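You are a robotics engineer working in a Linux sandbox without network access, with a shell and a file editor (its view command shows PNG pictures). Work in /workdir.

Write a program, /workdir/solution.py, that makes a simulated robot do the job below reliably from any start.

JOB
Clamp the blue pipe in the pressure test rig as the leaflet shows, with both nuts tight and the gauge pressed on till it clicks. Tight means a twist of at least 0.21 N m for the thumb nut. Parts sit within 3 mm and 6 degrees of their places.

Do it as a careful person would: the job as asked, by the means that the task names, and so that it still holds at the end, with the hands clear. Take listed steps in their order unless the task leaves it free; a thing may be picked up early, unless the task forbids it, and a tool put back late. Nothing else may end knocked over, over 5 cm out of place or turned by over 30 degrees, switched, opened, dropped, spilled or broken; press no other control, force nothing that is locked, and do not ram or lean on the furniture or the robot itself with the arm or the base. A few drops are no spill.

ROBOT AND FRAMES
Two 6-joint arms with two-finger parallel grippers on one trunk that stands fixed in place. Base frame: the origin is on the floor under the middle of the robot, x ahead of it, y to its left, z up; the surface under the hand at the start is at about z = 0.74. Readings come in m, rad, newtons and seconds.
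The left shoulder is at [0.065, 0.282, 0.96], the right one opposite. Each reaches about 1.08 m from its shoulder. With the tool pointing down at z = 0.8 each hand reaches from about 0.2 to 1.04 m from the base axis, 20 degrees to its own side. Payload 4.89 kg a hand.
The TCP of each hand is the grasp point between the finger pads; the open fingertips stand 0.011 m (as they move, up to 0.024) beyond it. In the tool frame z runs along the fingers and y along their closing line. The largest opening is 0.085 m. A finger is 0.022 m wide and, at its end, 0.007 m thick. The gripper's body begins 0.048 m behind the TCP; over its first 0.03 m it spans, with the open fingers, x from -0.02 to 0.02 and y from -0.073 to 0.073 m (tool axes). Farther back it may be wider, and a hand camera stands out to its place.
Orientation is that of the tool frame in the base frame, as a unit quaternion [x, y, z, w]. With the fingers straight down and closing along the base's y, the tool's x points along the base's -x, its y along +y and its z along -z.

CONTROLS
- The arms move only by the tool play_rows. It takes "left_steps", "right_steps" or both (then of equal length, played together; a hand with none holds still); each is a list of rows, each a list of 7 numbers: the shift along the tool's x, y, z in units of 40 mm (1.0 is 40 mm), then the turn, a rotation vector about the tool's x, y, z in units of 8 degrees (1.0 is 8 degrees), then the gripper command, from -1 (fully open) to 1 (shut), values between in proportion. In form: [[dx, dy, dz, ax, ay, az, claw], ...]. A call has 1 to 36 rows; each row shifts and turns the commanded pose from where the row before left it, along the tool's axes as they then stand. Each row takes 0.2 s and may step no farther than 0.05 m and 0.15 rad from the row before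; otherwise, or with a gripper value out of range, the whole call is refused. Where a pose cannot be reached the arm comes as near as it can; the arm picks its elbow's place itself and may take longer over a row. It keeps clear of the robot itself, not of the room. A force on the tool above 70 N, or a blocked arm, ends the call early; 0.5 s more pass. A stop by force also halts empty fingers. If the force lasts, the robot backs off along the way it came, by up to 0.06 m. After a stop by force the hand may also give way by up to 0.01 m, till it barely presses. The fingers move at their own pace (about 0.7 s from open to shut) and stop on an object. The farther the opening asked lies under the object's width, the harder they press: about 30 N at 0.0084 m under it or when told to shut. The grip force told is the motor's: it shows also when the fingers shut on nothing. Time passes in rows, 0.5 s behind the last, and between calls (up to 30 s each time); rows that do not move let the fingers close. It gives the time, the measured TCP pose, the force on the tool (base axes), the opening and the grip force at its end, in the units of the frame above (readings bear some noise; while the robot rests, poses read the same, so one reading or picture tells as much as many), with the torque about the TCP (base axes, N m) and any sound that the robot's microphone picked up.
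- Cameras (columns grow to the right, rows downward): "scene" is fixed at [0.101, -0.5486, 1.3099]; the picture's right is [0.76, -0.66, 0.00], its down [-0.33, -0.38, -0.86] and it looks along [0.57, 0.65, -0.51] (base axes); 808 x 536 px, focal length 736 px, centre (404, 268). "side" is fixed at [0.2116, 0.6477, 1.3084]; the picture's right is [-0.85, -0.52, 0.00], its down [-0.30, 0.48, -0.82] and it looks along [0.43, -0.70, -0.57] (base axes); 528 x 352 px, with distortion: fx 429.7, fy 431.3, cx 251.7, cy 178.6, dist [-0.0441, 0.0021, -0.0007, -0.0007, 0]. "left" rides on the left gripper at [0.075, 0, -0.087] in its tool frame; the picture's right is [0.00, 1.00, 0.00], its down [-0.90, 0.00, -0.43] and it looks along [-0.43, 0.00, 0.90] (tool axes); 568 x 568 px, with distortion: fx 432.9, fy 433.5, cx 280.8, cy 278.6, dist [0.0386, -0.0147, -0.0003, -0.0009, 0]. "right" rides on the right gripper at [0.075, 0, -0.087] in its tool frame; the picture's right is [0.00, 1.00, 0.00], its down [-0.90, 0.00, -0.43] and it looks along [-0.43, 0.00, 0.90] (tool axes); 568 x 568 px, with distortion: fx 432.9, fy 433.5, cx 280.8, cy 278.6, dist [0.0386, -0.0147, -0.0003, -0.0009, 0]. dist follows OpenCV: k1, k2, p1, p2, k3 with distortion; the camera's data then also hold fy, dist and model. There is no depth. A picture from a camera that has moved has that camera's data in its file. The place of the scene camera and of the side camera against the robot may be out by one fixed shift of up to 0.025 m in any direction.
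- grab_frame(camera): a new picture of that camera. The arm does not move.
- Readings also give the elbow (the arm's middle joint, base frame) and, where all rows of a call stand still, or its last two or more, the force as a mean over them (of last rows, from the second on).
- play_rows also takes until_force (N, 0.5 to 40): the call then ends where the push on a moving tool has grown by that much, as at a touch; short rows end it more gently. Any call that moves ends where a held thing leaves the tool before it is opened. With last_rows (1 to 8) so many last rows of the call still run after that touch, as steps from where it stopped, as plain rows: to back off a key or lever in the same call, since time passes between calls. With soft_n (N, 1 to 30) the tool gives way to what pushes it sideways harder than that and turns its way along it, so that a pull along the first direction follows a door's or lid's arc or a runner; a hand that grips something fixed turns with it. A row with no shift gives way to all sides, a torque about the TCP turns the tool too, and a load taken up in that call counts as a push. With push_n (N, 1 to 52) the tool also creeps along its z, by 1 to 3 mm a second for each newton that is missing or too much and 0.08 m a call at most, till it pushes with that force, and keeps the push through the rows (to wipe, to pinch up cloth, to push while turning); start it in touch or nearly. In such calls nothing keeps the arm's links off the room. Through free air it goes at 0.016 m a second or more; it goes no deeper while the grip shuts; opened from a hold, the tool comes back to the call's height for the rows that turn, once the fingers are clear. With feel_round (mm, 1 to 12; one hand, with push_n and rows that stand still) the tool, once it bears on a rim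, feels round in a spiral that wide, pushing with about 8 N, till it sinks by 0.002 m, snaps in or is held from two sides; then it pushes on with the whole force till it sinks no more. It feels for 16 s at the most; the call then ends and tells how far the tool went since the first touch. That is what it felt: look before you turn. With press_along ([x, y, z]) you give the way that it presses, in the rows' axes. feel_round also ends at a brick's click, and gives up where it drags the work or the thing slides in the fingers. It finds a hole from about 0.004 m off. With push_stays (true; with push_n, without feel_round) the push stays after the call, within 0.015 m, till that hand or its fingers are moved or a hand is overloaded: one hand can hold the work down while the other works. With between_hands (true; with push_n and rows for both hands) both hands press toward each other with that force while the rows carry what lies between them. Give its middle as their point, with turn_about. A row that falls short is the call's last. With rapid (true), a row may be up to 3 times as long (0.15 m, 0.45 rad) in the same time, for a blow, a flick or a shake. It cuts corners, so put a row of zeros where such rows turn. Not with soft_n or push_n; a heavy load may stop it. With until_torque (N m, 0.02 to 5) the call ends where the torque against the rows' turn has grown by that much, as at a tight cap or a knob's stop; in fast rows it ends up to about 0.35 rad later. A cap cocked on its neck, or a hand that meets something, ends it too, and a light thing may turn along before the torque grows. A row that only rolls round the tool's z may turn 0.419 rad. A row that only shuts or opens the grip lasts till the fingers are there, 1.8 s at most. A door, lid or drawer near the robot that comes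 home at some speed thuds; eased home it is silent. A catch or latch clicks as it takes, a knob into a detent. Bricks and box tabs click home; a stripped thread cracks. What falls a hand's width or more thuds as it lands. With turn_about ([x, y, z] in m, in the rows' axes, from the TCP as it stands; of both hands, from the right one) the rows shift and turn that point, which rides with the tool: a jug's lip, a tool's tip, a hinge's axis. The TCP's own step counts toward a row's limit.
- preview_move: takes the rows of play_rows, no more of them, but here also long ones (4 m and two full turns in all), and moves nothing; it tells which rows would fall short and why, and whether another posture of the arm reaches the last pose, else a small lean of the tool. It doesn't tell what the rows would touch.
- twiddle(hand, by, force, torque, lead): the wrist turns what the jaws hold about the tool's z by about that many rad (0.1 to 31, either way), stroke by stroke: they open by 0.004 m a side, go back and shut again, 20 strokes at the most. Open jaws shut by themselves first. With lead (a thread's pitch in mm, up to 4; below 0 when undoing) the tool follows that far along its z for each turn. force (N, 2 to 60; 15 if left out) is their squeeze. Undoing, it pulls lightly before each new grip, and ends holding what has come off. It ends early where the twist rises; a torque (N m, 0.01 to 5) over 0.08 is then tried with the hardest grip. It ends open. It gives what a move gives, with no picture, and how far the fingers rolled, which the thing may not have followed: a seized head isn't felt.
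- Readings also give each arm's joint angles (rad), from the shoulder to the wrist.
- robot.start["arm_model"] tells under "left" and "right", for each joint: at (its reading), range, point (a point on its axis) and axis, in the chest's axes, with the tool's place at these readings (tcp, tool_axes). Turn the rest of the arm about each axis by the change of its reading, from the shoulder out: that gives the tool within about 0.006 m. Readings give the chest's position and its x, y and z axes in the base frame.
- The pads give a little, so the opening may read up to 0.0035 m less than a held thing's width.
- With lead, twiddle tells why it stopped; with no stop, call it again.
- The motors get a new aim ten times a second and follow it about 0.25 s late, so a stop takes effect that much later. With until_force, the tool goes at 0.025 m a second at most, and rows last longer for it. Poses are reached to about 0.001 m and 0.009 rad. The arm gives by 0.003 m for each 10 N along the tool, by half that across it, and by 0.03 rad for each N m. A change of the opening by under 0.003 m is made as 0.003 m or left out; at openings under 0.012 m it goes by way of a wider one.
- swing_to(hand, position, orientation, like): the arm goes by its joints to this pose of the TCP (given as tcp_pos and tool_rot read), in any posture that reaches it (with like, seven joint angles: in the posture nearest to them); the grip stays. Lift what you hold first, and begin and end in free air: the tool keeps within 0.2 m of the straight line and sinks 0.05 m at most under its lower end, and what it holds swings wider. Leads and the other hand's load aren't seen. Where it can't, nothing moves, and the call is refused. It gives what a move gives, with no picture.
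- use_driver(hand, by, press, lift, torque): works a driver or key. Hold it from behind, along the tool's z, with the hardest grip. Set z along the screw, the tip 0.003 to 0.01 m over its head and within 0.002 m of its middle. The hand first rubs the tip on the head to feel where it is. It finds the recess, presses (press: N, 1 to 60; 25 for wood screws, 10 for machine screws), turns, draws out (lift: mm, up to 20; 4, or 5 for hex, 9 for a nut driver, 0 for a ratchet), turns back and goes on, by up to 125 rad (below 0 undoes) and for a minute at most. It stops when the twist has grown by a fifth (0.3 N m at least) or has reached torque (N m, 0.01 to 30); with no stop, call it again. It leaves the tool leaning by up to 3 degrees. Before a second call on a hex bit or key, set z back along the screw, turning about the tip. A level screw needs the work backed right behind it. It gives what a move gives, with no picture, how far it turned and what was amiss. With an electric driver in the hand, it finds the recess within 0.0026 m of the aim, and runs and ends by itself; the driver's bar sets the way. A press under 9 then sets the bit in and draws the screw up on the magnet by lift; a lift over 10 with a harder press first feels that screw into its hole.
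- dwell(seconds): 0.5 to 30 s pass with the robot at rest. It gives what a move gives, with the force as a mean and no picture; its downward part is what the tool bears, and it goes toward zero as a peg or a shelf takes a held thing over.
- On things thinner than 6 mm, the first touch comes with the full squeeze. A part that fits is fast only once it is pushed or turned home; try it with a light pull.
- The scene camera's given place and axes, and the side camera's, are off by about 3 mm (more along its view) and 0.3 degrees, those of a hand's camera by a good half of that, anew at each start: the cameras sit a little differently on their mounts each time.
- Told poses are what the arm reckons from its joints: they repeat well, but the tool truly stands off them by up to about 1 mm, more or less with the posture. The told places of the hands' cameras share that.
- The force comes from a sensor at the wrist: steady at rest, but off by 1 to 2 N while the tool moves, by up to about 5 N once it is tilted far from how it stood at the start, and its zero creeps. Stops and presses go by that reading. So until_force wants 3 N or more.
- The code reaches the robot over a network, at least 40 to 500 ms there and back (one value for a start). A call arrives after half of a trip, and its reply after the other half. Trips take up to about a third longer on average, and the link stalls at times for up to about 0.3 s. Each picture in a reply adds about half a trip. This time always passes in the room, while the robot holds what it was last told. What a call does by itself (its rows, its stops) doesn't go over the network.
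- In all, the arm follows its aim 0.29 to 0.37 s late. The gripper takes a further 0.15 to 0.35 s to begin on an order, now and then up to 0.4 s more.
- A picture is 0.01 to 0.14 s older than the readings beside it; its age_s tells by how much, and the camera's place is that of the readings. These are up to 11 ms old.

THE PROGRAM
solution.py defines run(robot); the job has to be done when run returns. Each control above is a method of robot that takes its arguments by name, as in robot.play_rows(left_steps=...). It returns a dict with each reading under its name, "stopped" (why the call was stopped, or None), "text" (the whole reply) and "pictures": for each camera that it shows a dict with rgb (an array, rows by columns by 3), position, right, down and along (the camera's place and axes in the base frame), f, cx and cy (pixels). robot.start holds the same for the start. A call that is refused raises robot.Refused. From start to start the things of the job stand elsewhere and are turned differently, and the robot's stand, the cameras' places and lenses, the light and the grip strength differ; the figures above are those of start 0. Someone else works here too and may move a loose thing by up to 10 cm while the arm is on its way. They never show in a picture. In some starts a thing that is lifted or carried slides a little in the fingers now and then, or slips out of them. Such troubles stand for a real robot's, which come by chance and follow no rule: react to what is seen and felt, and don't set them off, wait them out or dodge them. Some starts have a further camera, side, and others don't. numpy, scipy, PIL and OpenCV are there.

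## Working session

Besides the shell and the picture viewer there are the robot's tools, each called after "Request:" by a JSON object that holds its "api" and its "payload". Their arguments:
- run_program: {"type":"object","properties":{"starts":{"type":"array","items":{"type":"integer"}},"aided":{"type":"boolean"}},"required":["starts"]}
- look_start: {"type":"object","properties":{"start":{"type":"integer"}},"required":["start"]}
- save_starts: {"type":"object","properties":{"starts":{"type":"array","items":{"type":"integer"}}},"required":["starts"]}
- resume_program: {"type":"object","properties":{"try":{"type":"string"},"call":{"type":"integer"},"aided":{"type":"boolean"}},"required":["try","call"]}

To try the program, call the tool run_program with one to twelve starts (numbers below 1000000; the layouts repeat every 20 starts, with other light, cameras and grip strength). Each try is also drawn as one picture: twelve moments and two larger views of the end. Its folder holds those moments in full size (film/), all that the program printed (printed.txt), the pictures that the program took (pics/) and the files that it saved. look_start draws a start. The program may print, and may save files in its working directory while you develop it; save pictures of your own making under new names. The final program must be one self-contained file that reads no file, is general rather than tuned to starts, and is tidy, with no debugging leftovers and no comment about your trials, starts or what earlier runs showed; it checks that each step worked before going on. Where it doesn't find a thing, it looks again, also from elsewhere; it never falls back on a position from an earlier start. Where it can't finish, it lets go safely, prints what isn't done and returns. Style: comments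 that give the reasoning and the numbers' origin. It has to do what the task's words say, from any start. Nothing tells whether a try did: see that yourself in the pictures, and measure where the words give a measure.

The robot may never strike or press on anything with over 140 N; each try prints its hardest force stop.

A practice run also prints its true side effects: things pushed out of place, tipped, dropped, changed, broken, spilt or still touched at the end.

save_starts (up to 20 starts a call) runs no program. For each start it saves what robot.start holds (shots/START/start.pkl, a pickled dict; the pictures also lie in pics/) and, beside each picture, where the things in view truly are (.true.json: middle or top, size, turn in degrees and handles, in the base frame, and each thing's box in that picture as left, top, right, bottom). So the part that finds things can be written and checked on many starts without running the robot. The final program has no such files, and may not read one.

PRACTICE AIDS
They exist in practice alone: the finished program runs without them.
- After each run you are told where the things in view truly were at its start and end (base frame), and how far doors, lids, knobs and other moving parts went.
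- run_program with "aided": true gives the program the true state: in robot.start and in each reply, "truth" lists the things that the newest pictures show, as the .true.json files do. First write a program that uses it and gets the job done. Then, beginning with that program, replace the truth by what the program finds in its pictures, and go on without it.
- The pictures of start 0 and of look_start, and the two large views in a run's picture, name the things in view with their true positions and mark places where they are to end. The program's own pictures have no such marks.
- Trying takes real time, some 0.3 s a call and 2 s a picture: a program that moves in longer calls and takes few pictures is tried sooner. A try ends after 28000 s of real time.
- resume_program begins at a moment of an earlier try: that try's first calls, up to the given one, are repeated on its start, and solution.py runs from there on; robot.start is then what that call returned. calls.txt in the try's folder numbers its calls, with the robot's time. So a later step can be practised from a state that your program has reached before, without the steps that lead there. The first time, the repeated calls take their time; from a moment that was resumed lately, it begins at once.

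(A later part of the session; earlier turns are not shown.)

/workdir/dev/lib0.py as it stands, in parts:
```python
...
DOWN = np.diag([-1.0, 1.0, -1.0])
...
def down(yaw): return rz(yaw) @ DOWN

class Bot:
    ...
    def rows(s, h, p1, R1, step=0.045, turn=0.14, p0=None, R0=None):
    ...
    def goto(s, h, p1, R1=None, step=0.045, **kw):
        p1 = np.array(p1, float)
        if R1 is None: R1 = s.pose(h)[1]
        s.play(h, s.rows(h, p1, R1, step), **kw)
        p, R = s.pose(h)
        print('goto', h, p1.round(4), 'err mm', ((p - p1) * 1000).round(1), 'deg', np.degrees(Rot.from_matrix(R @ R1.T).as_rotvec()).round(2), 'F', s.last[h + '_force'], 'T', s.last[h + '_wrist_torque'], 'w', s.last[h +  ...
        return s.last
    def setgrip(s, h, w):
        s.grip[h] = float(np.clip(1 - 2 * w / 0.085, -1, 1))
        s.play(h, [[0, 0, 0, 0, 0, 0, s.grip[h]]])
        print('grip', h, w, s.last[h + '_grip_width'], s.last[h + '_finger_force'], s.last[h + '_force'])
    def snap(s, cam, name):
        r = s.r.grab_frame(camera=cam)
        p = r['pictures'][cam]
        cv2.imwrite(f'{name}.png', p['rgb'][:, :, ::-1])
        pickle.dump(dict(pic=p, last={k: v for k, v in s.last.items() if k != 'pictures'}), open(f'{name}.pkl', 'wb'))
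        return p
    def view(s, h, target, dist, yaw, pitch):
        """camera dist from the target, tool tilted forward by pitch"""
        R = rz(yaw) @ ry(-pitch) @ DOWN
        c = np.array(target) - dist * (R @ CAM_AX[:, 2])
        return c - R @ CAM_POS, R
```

Request:
{"api": "run_program", "payload": {"starts": [4], "aided": true}}

```text
start 4: the program ran to its end; ended at 89 s after 59 calls; force stops 0; side effects: none; picture: runs/004_start4/film.png
truly, at the start (base frame, m): pipe test base middle [0.631, 0.023, 0.83], turned 103.0 degrees; seal ring middle [0.661, 0.34, 0.745], turned -122.0 degrees; water pipe middle [0.605, 0.226, 0.795], turned 76.0 degrees; end plug middle [0.427, 0.235, 0.766], turned -83.0 degrees; clamp bar middle [0.52, -0.321, 0.746], turned 139.0 degrees; thumb nut middle [0.545, -0.097, 0.747], turned 66.0 degrees; thumb nut middle [0.764, -0.408, 0.747], turned -67.0 degrees; pressure gauge middle [0.668, -0.179, 0.765], turned -18.0 degrees; gauge holder middle [0.66, -0.31, 0.751], turned -90.0 degrees
truly, at the end (base frame, m): pipe test base middle [0.631, 0.023, 0.83], turned 103.0 degrees; seal ring middle [0.661, 0.34, 0.745], turned -122.0 degrees; water pipe middle [0.605, 0.226, 0.795], turned 76.0 degrees; end plug middle [0.427, 0.235, 0.766], turned -83.0 degrees; clamp bar middle [0.52, -0.321, 0.746], turned 139.0 degrees; thumb nut middle [0.545, -0.097, 0.747], turned 66.0 degrees; thumb nut middle [0.764, -0.408, 0.747], turned -67.0 degrees; pressure gauge middle [0.668, -0.179, 0.765], turned -18.0 degrees; gauge holder middle [0.66, -0.31, 0.751], turned -90.0 degrees; leaflet middle [0.891, 0.012, 0.873], turned -90.0 degrees
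599 0.0066 0.8666] err mm [-0.3 -0.2 -0.3] deg [ 0.07 -0.11  0.1 ] F [0.0, 0.7, -0.3] T [-0.03, 0.06, -0.04] w 0.0851 t 47.2
goto left [0.5596 0.0064 1.0163] err mm [ 0.6 -0.3 -0.5] deg [-0.13  0.13 -0.04] F [0.7, 0.8, -1.8] T [-0.03, 0.02, -0.07] w 0.0851 t 49.6
goto left [0.5  0.5  1.08] err mm [-0.4 -1.2  2. ] deg [ 0.   -0.11  0.23] F [0.4, -0.2, 0.2] T [0.05, 0.05, 0.0] w 0.0851 t 53.1
goto right [ 0.5001 -0.4997  1.0804] err mm [-0.1 -0.1  0. ] deg [0. 0. 0.] F [-0.1, -0.1, -0.6] T [0.02, -0.01, -0.01] w 0.0851 t 54.4
goto right [ 0.55  -0.321  1.02 ] err mm [-0.3  0.2  0. ] deg [0.03 0.15 0.11] F [-1.3, -1.7, -1.5] T [0.25, -0.08, -0.13] w 0.0851 t 56.4
goto right [ 0.55   -0.321   0.8492] err mm [ 0.6 -0.3 -0.1] deg [ 0.14 -0.07  0.09] F [-1.1, -2.1, -1.7] T [0.3, -0.03, -0.15] w 0.0851 t 58.4
goto right [ 0.513  -0.321   0.8344] err mm [-0.   0.2 -0.3] deg [-0.34 -0.11  0.  ] F [0.6, -0.5, -0.2] T [0.07, 0.09, 0.0] w 0.0851 t 60.8
goto right [ 0.4548 -0.321   0.8426] err mm [ 0.1 -0.3  0.2] deg [ 0.25  0.18 -0.06] F [-0.2, -0.2, 0.8] T [0.03, 0.02, 0.03] w 0.0851 t 63.3
goto right [ 0.4549 -0.3213  1.02  ] err mm [-0.7  0.5  0.1] deg [0.   0.11 0.  ] F [0.2, 0.4, 0.5] T [-0.05, 0.05, -0.01] w 0.0851 t 65.7
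goto right [ 0.7941 -0.408   1.02  ] err mm [-0.1 -1.3  0.6] deg [-0.22 -0.21  0.05] F [-1.2, -1.4, -1.6] T [0.2, -0.03, -0.12] w 0.0851 t 68.6
goto right [ 0.7941 -0.408   0.8192] err mm [-0.3  0.9  0.9] deg [ 0.11  0.04 -0.03] F [-0.5, -1.9, -1.0] T [0.29, 0.0, -0.14] w 0.0851 t 70.8
goto right [ 0.77   -0.408   0.8074] err mm [ 0.4  0.1 -0.2] deg [ 0.11 -0.23 -0.11] F [0.6, -0.9, -0.3] T [0.14, 0.09, 0.01] w 0.0851 t 73.3
goto right [ 0.722  -0.408   0.8236] err mm [0.2 0.1 0.6] deg [-0.2   0.04 -0.16] F [-0.2, -0.1, 0.0] T [0.01, -0.03, 0.01] w 0.0851 t 76.0
goto right [ 0.7222 -0.4079  1.02  ] err mm [-0.6  0.  -0.7] deg [0. 0. 0.] F [0.3, -0.2, -0.2] T [0.03, 0.02, 0.02] w 0.0851 t 78.6
goto right [ 0.6981 -0.179   1.02  ] err mm [0.  0.1 1.3] deg [0.03 0.04 0.11] F [-0.4, -1.6, -2.0] T [0.23, 0.09, -0.12] w 0.0851 t 81.2
goto right [ 0.6981 -0.179   0.8592] err mm [ 0.   0.6 -0.7] deg [0.03 0.27 0.11] F [-0.1, -1.8, -1.7] T [0.25, 0.09, -0.14] w 0.0851 t 83.1
goto right [ 0.6697 -0.179   0.8464] err mm [-0.3 -0.2  0.1] deg [ 0.11  0.   -0.11] F [0.5, -0.5, -0.5] T [0.08, 0.08, -0.01] w 0.0851 t 85.5
goto right [ 0.6183 -0.179   0.8599] err mm [ 0.4 -0.2  0.4] deg [ 0.14 -0.18 -0.09] F [0.3, -0.5, 0.0] T [0.06, 0.02, 0.05] w 0.0851 t 88.1
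```

```bash
cd /workdir; cat > dev/mont.py <<'EOF'
import sys, numpy as np
from PIL import Image, ImageDraw
# usage: mont.py out cols scale crop(l,t,r,b or -) gamma files...
out, cols, scale, crop, gamma = sys.argv[1], int(sys.argv[2]), float(sys.argv[3]), sys.argv[4], float(sys.argv[5])
fs = sys.argv[6:]
ims = []
for f in fs:
    im = Image.open(f).convert('RGB')
    if crop != '-': im = im.crop(tuple(map(int, crop.split(','))))
    im = Image.fromarray((255 * (np.asarray(im) / 255.) ** gamma).astype('uint8'))
    im = im.resize((int(im.width * scale), int(im.height * scale)), Image.BICUBIC)
    ImageDraw.Draw(im).text((3, 3), f.split('/')[-1], fill=(255, 255, 0))
    ims.append(im)
w = max(i.width for i in ims); h = max(i.height for i in ims)
W = Image.new('RGB', (w * cols, h * ((len(ims) + cols - 1) // cols)))
for i, im in enumerate(ims): W.paste(im, ((i % cols) * w, (i // cols) * h))
W.save(out)
EOF
R=runs/004_start4; python3 dev/mont.py tmp/a.png 4 1.7 166,164,396,394 0.7 $R/ring_{top,0,30}.png $R/pipe_top.png $R/plug_{top,0,30}.png $R/pipe_0.png $R/nut_{top,0,30}.png $R/bar_0.png $R/gauge_{top,0,30}.png $R/bar_30.png; python3 dev/mont.py tmp/b.png 2 1.3 - 0.7 $R/base_{top,0,30,30b}.png
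```

```text
(no output)
```

View /workdir/tmp/a.png

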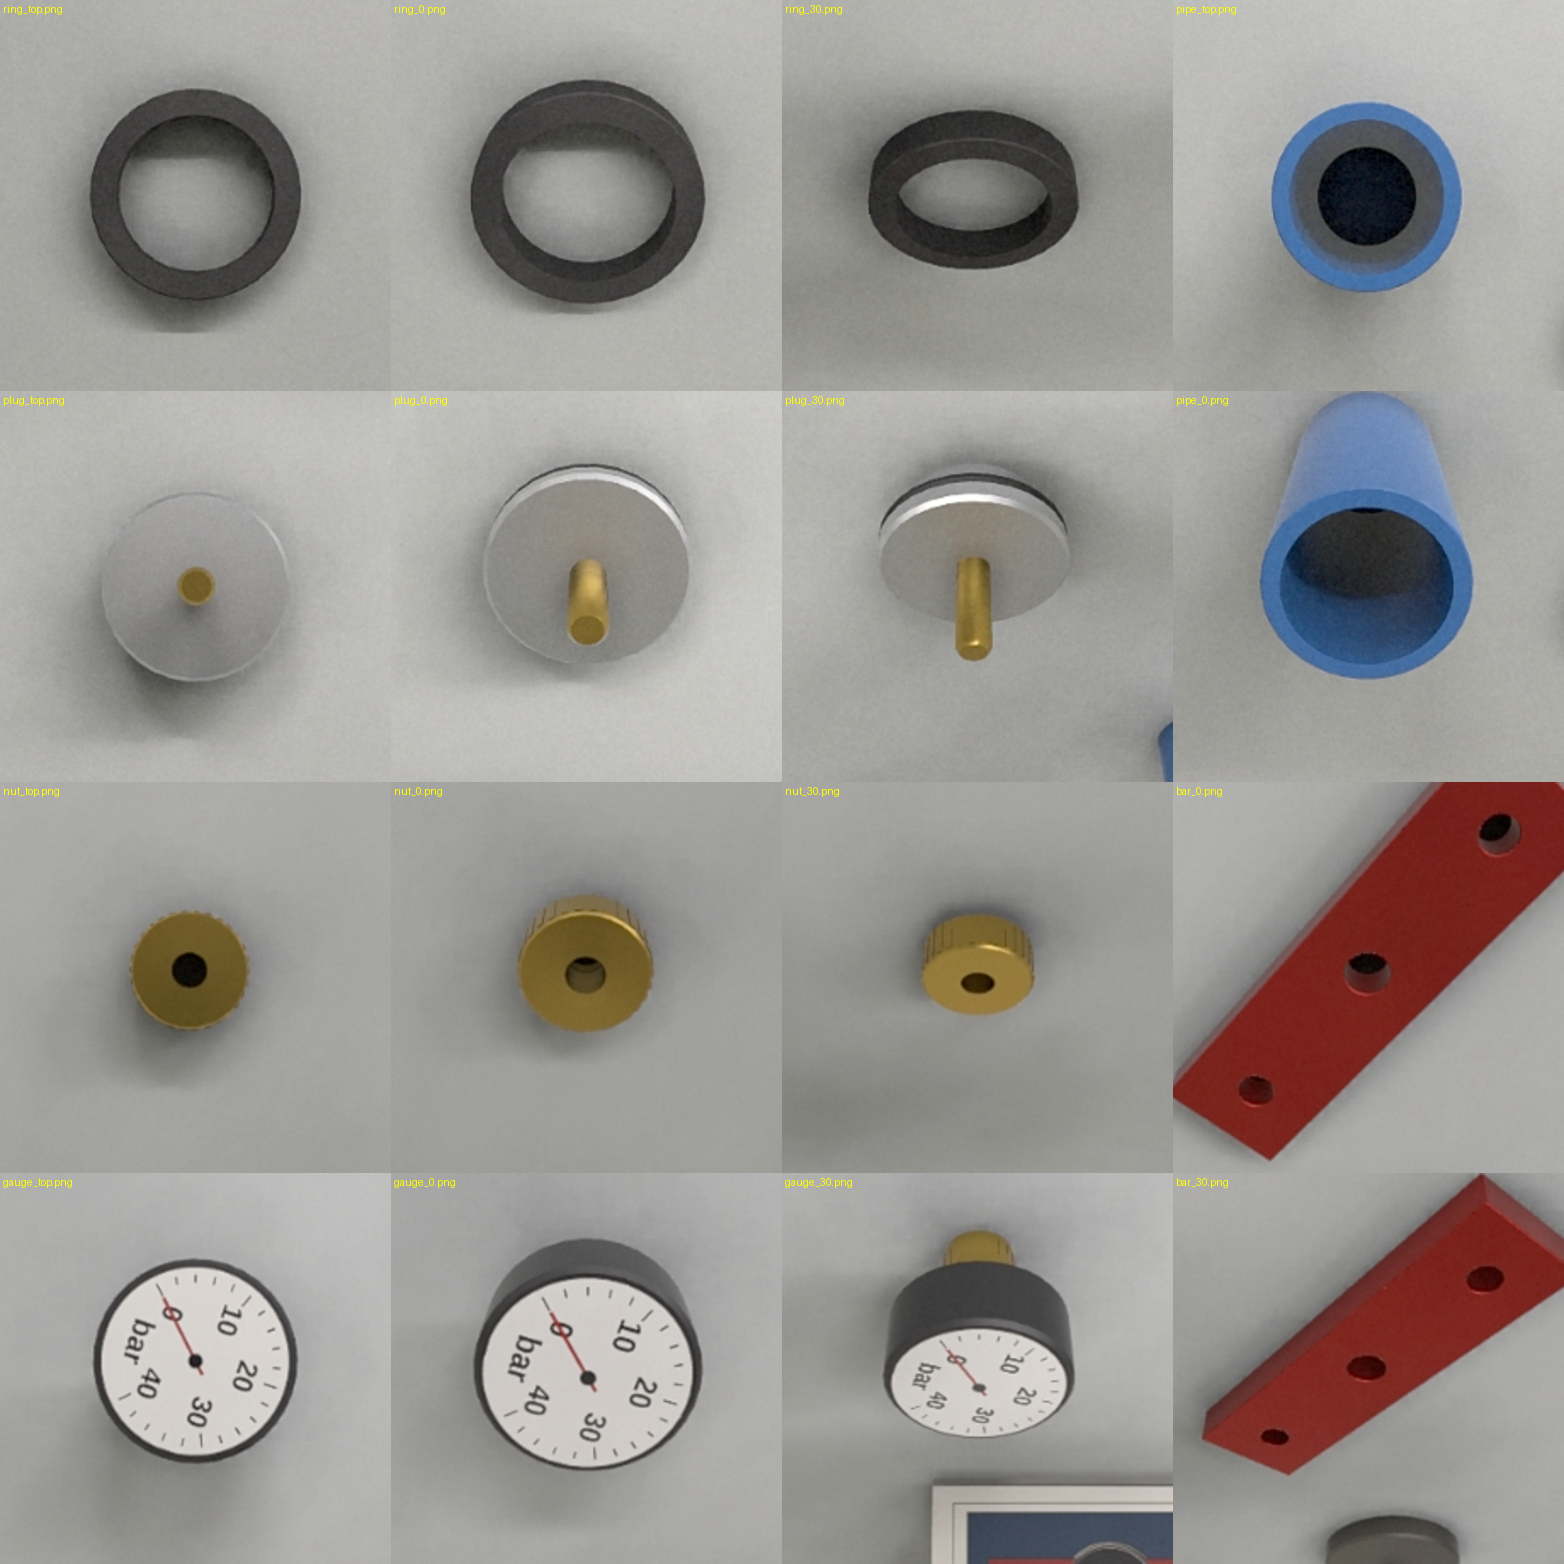

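View /workdir/tmp/b.png

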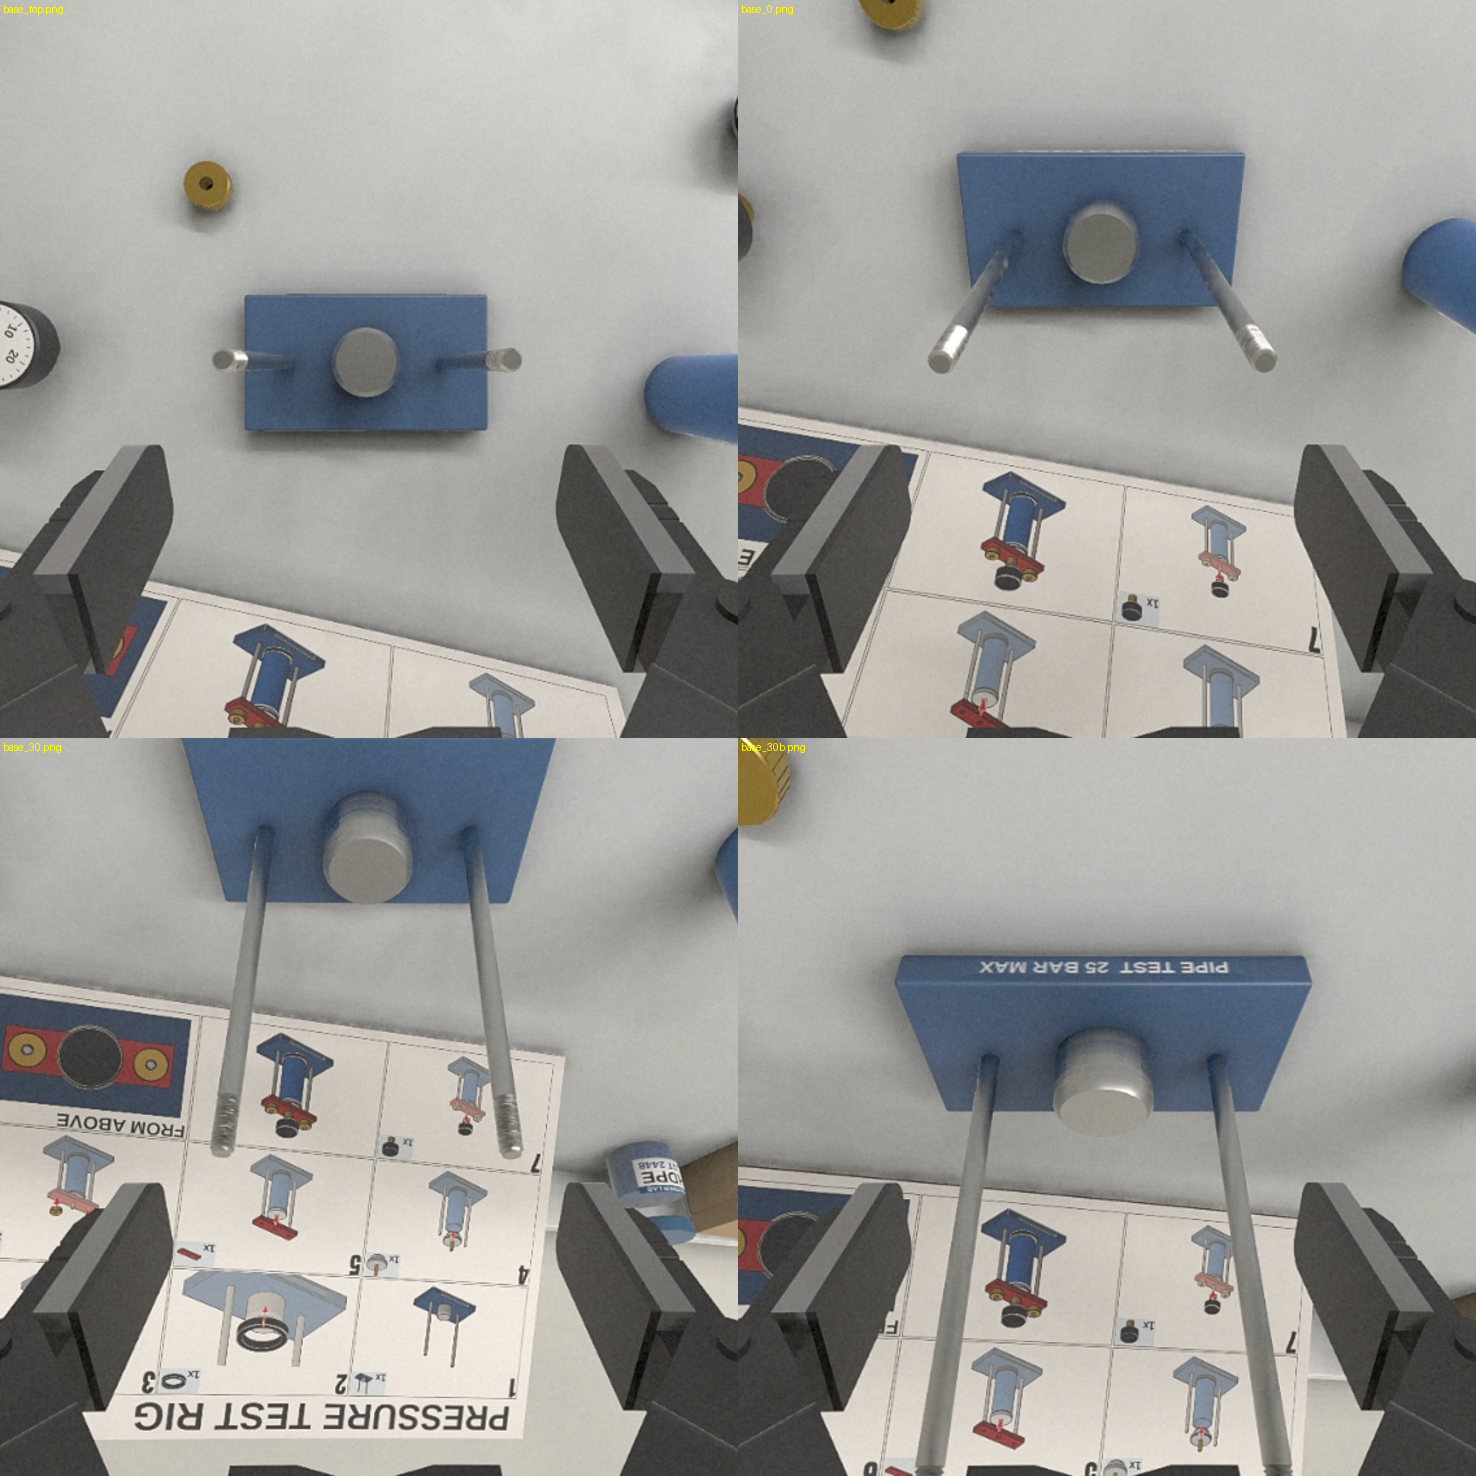

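```bash
cd /workdir; cat > dev/e3.py <<'EOF'

def run(robot):
    b = Bot(robot)
    T = {}
    for t in robot.start['truth']: T.setdefault(t['name'], t)
    def look(h, name, tgt, dist, yaw, pitch):
        p, R = b.view(h, tgt, dist, np.radians(yaw), np.radians(pitch))
        b.goto(h, p, R); b.snap(h, name)
    S = np.array([0.50, -0.10, 1.0])
    b.goto('left', [0.5, 0.3, 1.1])
    b.goto('right', S, DOWN)
    look('left', 'grip_side', S + [0, 0, 0.08], 0.33, -90, 64.5)
    b.goto('right', S, down(np.radians(90))); b.snap('left', 'grip_front')
    b.goto('right', S, down(np.radians(-90))); b.snap('left', 'grip_back')
    b.setgrip('right', 0.054); b.snap('left', 'grip_back54'); b.snap('right', 'own54')
    b.setgrip('right', 0.028); b.snap('left', 'grip_back28'); b.snap('right', 'own28')
    b.setgrip('right', 0.008); b.snap('left', 'grip_back08'); b.snap('right', 'own08')
    b.setgrip('right', 0.085); b.snap('right', 'own85')
    b.goto('right', S, DOWN)
    for n, xy, z, w in [('gauge', [0.668, -0.179], 0.789, 0.05), ('nut', [0.545, -0.097], 0.764, 0.028), ('plug', [0.427, 0.235], 0.787, 0.009)]:
        if n == 'plug':
            b.goto('left', [0.6, 0.55, 1.15])
        b.setgrip('right', w + 0.02)
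        b.goto('right', xy + [1.0], DOWN); b.goto('right', xy + [z + 0.02]); b.goto('right', xy + [z], until_force=5)
        b.setgrip('right', 0)
        b.snap('right', n + '_gripped')
        b.goto('right', xy + [1.0]); b.goto('right', S, down(np.radians(0)))
        b.snap('right', n + '_held')
        look('left', n + '_side', S + [0, 0, -0.02], 0.17, -90, 64.5)
        look('left', n + '_under', S + [0, 0, -0.02], 0.17, -90, 90)
        look('left', n + '_far', S + [0, 0, 0.05], 0.33, -90, 64.5)
        if n == 'plug': break
        b.goto('right', xy + [1.0], DOWN); b.goto('right', xy + [z + 0.02]); b.goto('right', xy + [z - 0.003], until_force=5)
        b.setgrip('right', w + 0.02)
        b.goto('right', xy + [1.0])
EOF
cat dev/lib0.py dev/e3.py > solution.py
```

```text
(no output)
```

Request:
{"api": "run_program", "payload": {"starts": [4], "aided": true}}

```text
start 4: the program ran to its end; ended at 130 s after 76 calls; force stops 0; side effects: rig plug is still touched; picture: runs/005_start4/film.png
truly, at the start (base frame, m): pipe test base middle [0.631, 0.023, 0.83], turned 103.0 degrees; seal ring middle [0.661, 0.34, 0.745], turned -122.0 degrees; water pipe middle [0.605, 0.226, 0.795], turned 76.0 degrees; end plug middle [0.427, 0.235, 0.766], turned -83.0 degrees; clamp bar middle [0.52, -0.321, 0.746], turned 139.0 degrees; thumb nut middle [0.545, -0.097, 0.747], turned 66.0 degrees; thumb nut middle [0.764, -0.408, 0.747], turned -67.0 degrees; pressure gauge middle [0.668, -0.179, 0.765], turned -18.0 degrees; gauge holder middle [0.66, -0.31, 0.751], turned -90.0 degrees
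truly, at the end (base frame, m): pipe test base middle [0.631, 0.023, 0.83], turned 103.0 degrees; seal ring middle [0.661, 0.34, 0.745], turned -122.0 degrees; water pipe middle [0.605, 0.226, 0.795], turned 76.0 degrees; end plug middle [0.501, -0.1, 0.977], turned -83.0 degrees; clamp bar middle [0.52, -0.321, 0.746], turned 139.0 degrees; thumb nut middle [0.545, -0.097, 0.747], turned 66.0 degrees; thumb nut middle [0.764, -0.408, 0.747], turned -67.0 degrees; pressure gauge middle [0.668, -0.179, 0.765], turned -18.0 degrees; gauge holder middle [0.66, -0.31, 0.751], turned -90.0 degrees; leaflet middle [0.891, 0.012, 0.873], turned -90.0 degrees
 w 0.0275 t 81.5
goto left [ 0.5    -0.0408  1.0101] err mm [-0.8 -0.6 -0.2] deg [ 0.04  0.   -0.  ] F [1.4, 1.3, -0.5] T [-0.14, 0.13, -0.26] w 0.0851 t 84.2
goto left [ 0.5    -0.0336  0.9817] err mm [0.7 0.3 0.6] deg [ 0.23 -0.23  0.23] F [1.7, 0.3, -1.1] T [-0.16, 0.06, -0.34] w 0.0851 t 86.7
goto left [0.5    0.1192 1.0799] err mm [ 0.4  0.5 -1.2] deg [-0.5   0.09 -0.15] F [1.4, 0.6, -0.9] T [-0.13, 0.1, -0.28] w 0.0851 t 89.7
goto right [ 0.545 -0.097  1.   ] err mm [-0.4  0.   0.5] deg [0.   0.23 0.  ] F [0.4, -0.4, -1.1] T [0.05, 0.04, 0.0] w 0.0275 t 91.6
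goto right [ 0.545 -0.097  0.784] err mm [ 0.3 -0.2 -0.6] deg [-0.11 -0.11  0.  ] F [0.6, -0.4, -0.8] T [0.08, 0.08, 0.01] w 0.0275 t 93.6
STOP stopped in row 1 (right hand): the force on the tool changed by as much as was asked; the commanded pose now lies on the row's line, as far along as the tool got
goto right [ 0.545 -0.097  0.761] err mm [-0.1  0.1  2.5] deg [0. 0. 0.] F [0.6, -0.3, -0.2] T [0.06, 0.08, 0.01] w 0.0275 t 95.8
grip right 0.048 0.0488 0.1 [0.4, -0.5, -0.6]
goto right [ 0.545 -0.097  1.   ] err mm [-0.2 -0.2 -0.2] deg [ 0.   -0.11  0.  ] F [0.3, 0.6, -0.1] T [-0.09, 0.05, 0.0] w 0.0488 t 100.0
goto left [0.6  0.55 1.15] err mm [1.4 0.  0. ] deg [ 0.07  0.07 -0.04] F [2.1, 0.2, -1.2] T [-0.14, 0.16, -0.34] w 0.0851 t 103.0
grip right 0.028999999999999998 0.0288 0.1 [0.2, -0.2, -0.5]
goto right [0.427 0.235 1.   ] err mm [-0.8 -0.3 -0.2] deg [-0.34  0.11  0.  ] F [0.5, -1.3, -0.2] T [0.22, 0.08, -0.01] w 0.0288 t 107.6
goto right [0.427 0.235 0.807] err mm [0.3 1.2 0.4] deg [ 0.23  0.   -0.  ] F [0.0, -0.9, -0.6] T [0.14, -0.01, 0.0] w 0.0288 t 109.6
goto right [0.427 0.235 0.787] err mm [-0.1 -0.8  0.1] deg [0. 0. 0.] F [-0.8, 0.1, 2.0] T [0.0, -0.05, 0.0] w 0.0288 t 111.5
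grip right 0 0.0096 25.7 [0.3, -1.5, 3.1]
goto right [0.427 0.235 1.   ] err mm [-0.3  0.  -0.5] deg [-0.    0.11 -0.  ] F [0.2, -0.8, -1.8] T [0.12, 0.03, -0.01] w 0.0096 t 116.3
goto right [ 0.5 -0.1  1. ] err mm [ 0.7  0.  -0.6] deg [0. 0. 0.] F [1.0, -0.4, -1.9] T [0.06, 0.12, 0.0] w 0.0096 t 119.0
goto left [ 0.5    -0.0408  1.0101] err mm [0.7 0.1 0.6] deg [0.09 0.04 0.07] F [1.2, 0.9, -0.8] T [-0.16, 0.11, -0.24] w 0.0851 t 123.7
goto left [ 0.5    -0.0336  0.9817] err mm [0.4 0.2 0. ] deg [0.11 0.   0.34] F [1.8, 0.8, -1.3] T [-0.17, 0.06, -0.35] w 0.0851 t 126.2
goto left [0.5    0.1192 1.0799] err mm [-0.2  0.6 -0.4] deg [-0.61 -0.24 -0.23] F [1.7, 0.6, -1.3] T [-0.17, 0.12, -0.33] w 0.0851 t 129.2
```

```bash
cd /workdir; R=runs/005_start4; grep -E "^grip|STOP" $R/printed.txt; python3 dev/mont.py tmp/a.png 3 0.95 - 0.55 $R/grip_{side,front,back,back54,back28,back08}.png $R/own{54,28,08}.png;  python3 dev/mont.py tmp/b.png 3 0.95 - 0.6 $R/{gauge,nut,plug}_{held,side,under}.png
```

```text
grip right 0.054 0.0544 0.1 [0.9, -0.2, -0.4]
grip right 0.028 0.028 0.1 [0.7, -0.1, -0.3]
grip right 0.008 0.0083 0.1 [1.0, -0.4, -0.5]
grip right 0.085 0.0851 0.1 [1.0, -0.3, -0.5]
grip right 0.07 0.0701 0.1 [-0.1, -0.5, 0.3]
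grip right 0 0.0496 25.9 [0.1, -0.2, -0.8]
STOP stopped in row 1 (right hand): the force on the tool changed by as much as was asked; the commanded pose now lies on the row's line, as far along as the tool got
grip right 0.07 0.0701 0.1 [0.4, -0.8, -0.3]
grip right 0.048 0.048 0.0 [0.2, -0.7, -0.3]
grip right 0 0.0275 25.9 [-0.4, -0.3, 0.4]
STOP stopped in row 1 (right hand): the force on the tool changed by as much as was asked; the commanded pose now lies on the row's line, as far along as the tool got
grip right 0.048 0.0488 0.1 [0.4, -0.5, -0.6]
grip right 0.028999999999999998 0.0288 0.1 [0.2, -0.2, -0.5]
grip right 0 0.0096 25.7 [0.3, -1.5, 3.1]
```

View /workdir/tmp/a.png

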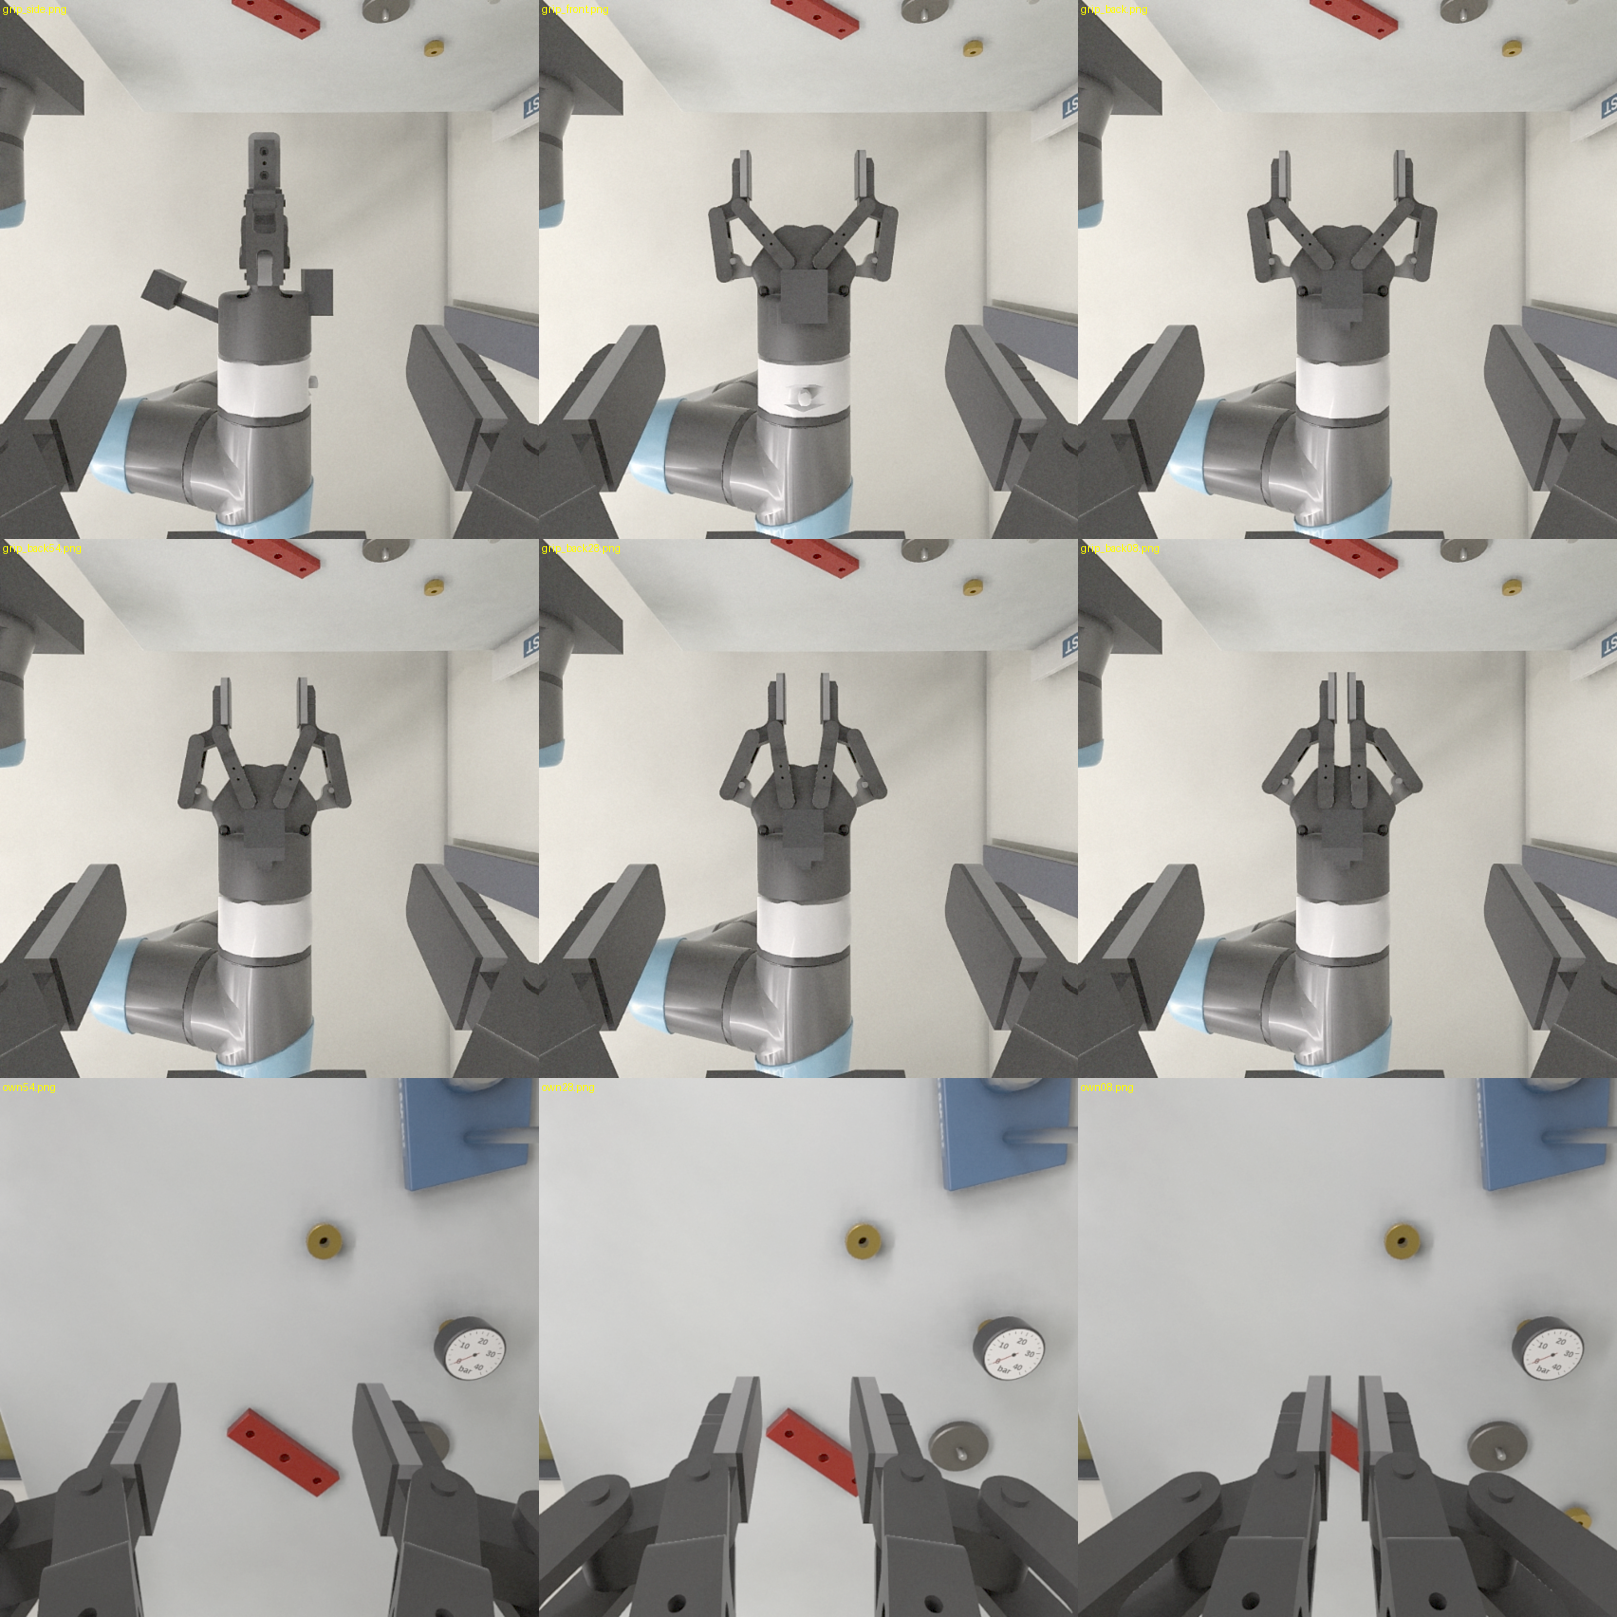

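View /workdir/tmp/b.png

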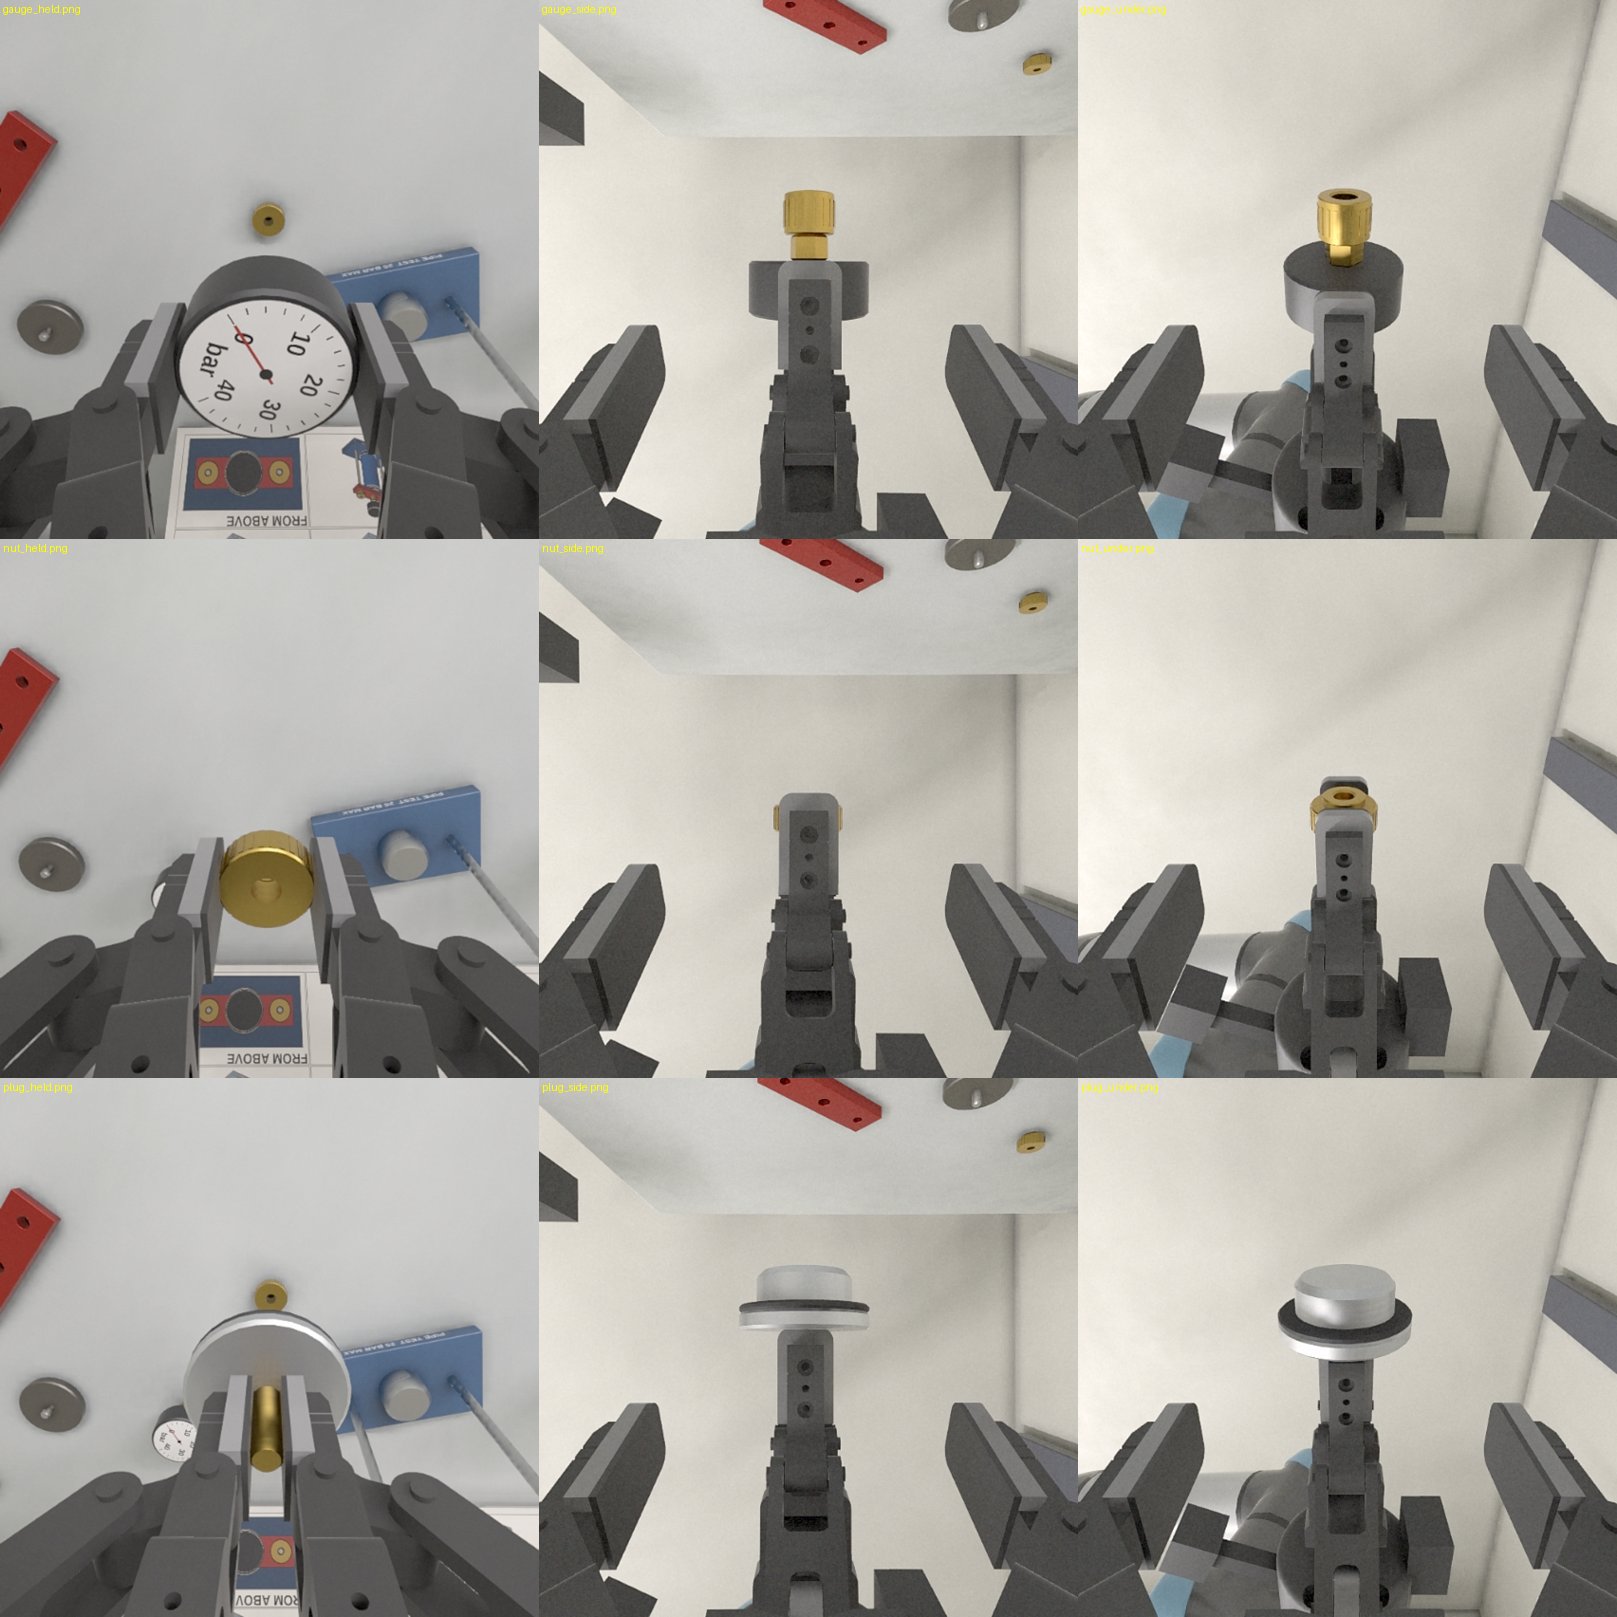

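```bash
cd /workdir; cat > dev/rect.py <<'EOF'
import numpy as np, cv2, pickle
def load(f): return pickle.load(open(f, 'rb'))
def proj(p, X):
    X = np.asarray(X, float); sh = X.shape[:-1]
    d = X.reshape(-1, 3) - p['position']
    z = d @ p['along']; x = d @ p['right'] / z; y = d @ p['down'] / z
    k1, k2, p1, p2, k3 = p.get('dist', [0] * 5)
    r2 = x * x + y * y; g = 1 + k1 * r2 + k2 * r2 * r2
    xd = x * g + 2 * p1 * x * y + p2 * (r2 + 2 * x * x); yd = y * g + p1 * (r2 + 2 * y * y) + 2 * p2 * x * y
    return np.stack([p['cx'] + p['f'] * xd, p['cy'] + p.get('fy', p['f']) * yd], -1).reshape(*sh, 2)
def rect(p, o, ex, ey, xr, yr, s, grid=10, gamma=0.6, off=0.0):
    xs = np.arange(xr[0], xr[1], 1 / s); ys = np.arange(yr[1], yr[0], -1 / s)
    X = np.array(o) + (xs[None, :, None] * np.array(ex) + ys[:, None, None] * np.array(ey)) / 1000
    uv = (proj(p, X) + off).astype(np.float32)
    im = cv2.remap(p['rgb'], uv[..., 0], uv[..., 1], cv2.INTER_CUBIC)
    im = (255 * (im / 255.) ** gamma).astype(np.uint8).copy()
    ov = im.copy()
    for x in range(int(np.ceil(xr[0] / grid)) * grid, int(xr[1]), grid):
        u = int(round((x - xr[0]) * s)); cv2.line(ov, (u, 0), (u, im.shape[0]), (0, 255, 0), 1); cv2.putText(im, str(x), (u + 1, 10), 0, 0.35, (255, 0, 255))
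    for y in range(int(np.ceil(yr[0] / grid)) * grid, int(yr[1]), grid):
        v = int(round((yr[1] - y) * s)); cv2.line(ov, (0, v), (im.shape[1], v), (0, 255, 0), 1); cv2.putText(im, str(y), (0, v - 1), 0, 0.35, (255, 0, 255))
    return cv2.addWeighted(im, 0.7, ov, 0.3, 0)
def save(f, ims, cols=99):
    h = max(i.shape[0] for i in ims); rows = []
    for k in range(0, len(ims), cols):
        rows.append(np.hstack([np.pad(i, ((0, h - i.shape[0]), (0, 4), (0, 0))) for i in ims[k:k + cols]]))
    w = max(r.shape[1] for r in rows)
    cv2.imwrite(f, np.vstack([np.pad(r, ((0, 4), (0, w - r.shape[1]), (0, 0))) for r in rows])[:, :, ::-1])
EOF
cat > tmp/m.py <<'EOF'
import sys; sys.path.insert(0,'dev')
from rect import *
R='runs/005_start4/'
ims=[]
for n in ['grip_side','grip_front','grip_back54','grip_back28']:
    d=load(R+n+'.pkl'); ims.append(rect(d['pic'],d['last']['right_tcp_pos'],[1,0,0],[0,0,1],(-110,90),(-30,200),3.4))
save('tmp/a.png',ims,2)
ims=[]
for n in ['gauge_side','nut_side','plug_side']:
    d=load(R+n+'.pkl'); ims.append(rect(d['pic'],d['last']['right_tcp_pos'],[1,0,0],[0,0,1],(-32,32),(-55,10),8,5))
R='runs/004_start4/'
a=np.radians(103); ex=[np.cos(a),np.sin(a),0]
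d=load(R+'base_30b.pkl'); ims.append(rect(d['pic'],[0.631,0.023,0.74],ex,[0,0,1],(-60,60),(0,65),8,5))
d=load(R+'base_30.pkl'); ims.append(rect(d['pic'],[0.631,0.023,0.74],ex,[0,0,1],(-60,60),(140,190),8,5))
save('tmp/b.png',ims[:3]); save('tmp/c.png',ims[3:],1)
EOF
python3 tmp/m.py
```

```text
(no output)
```

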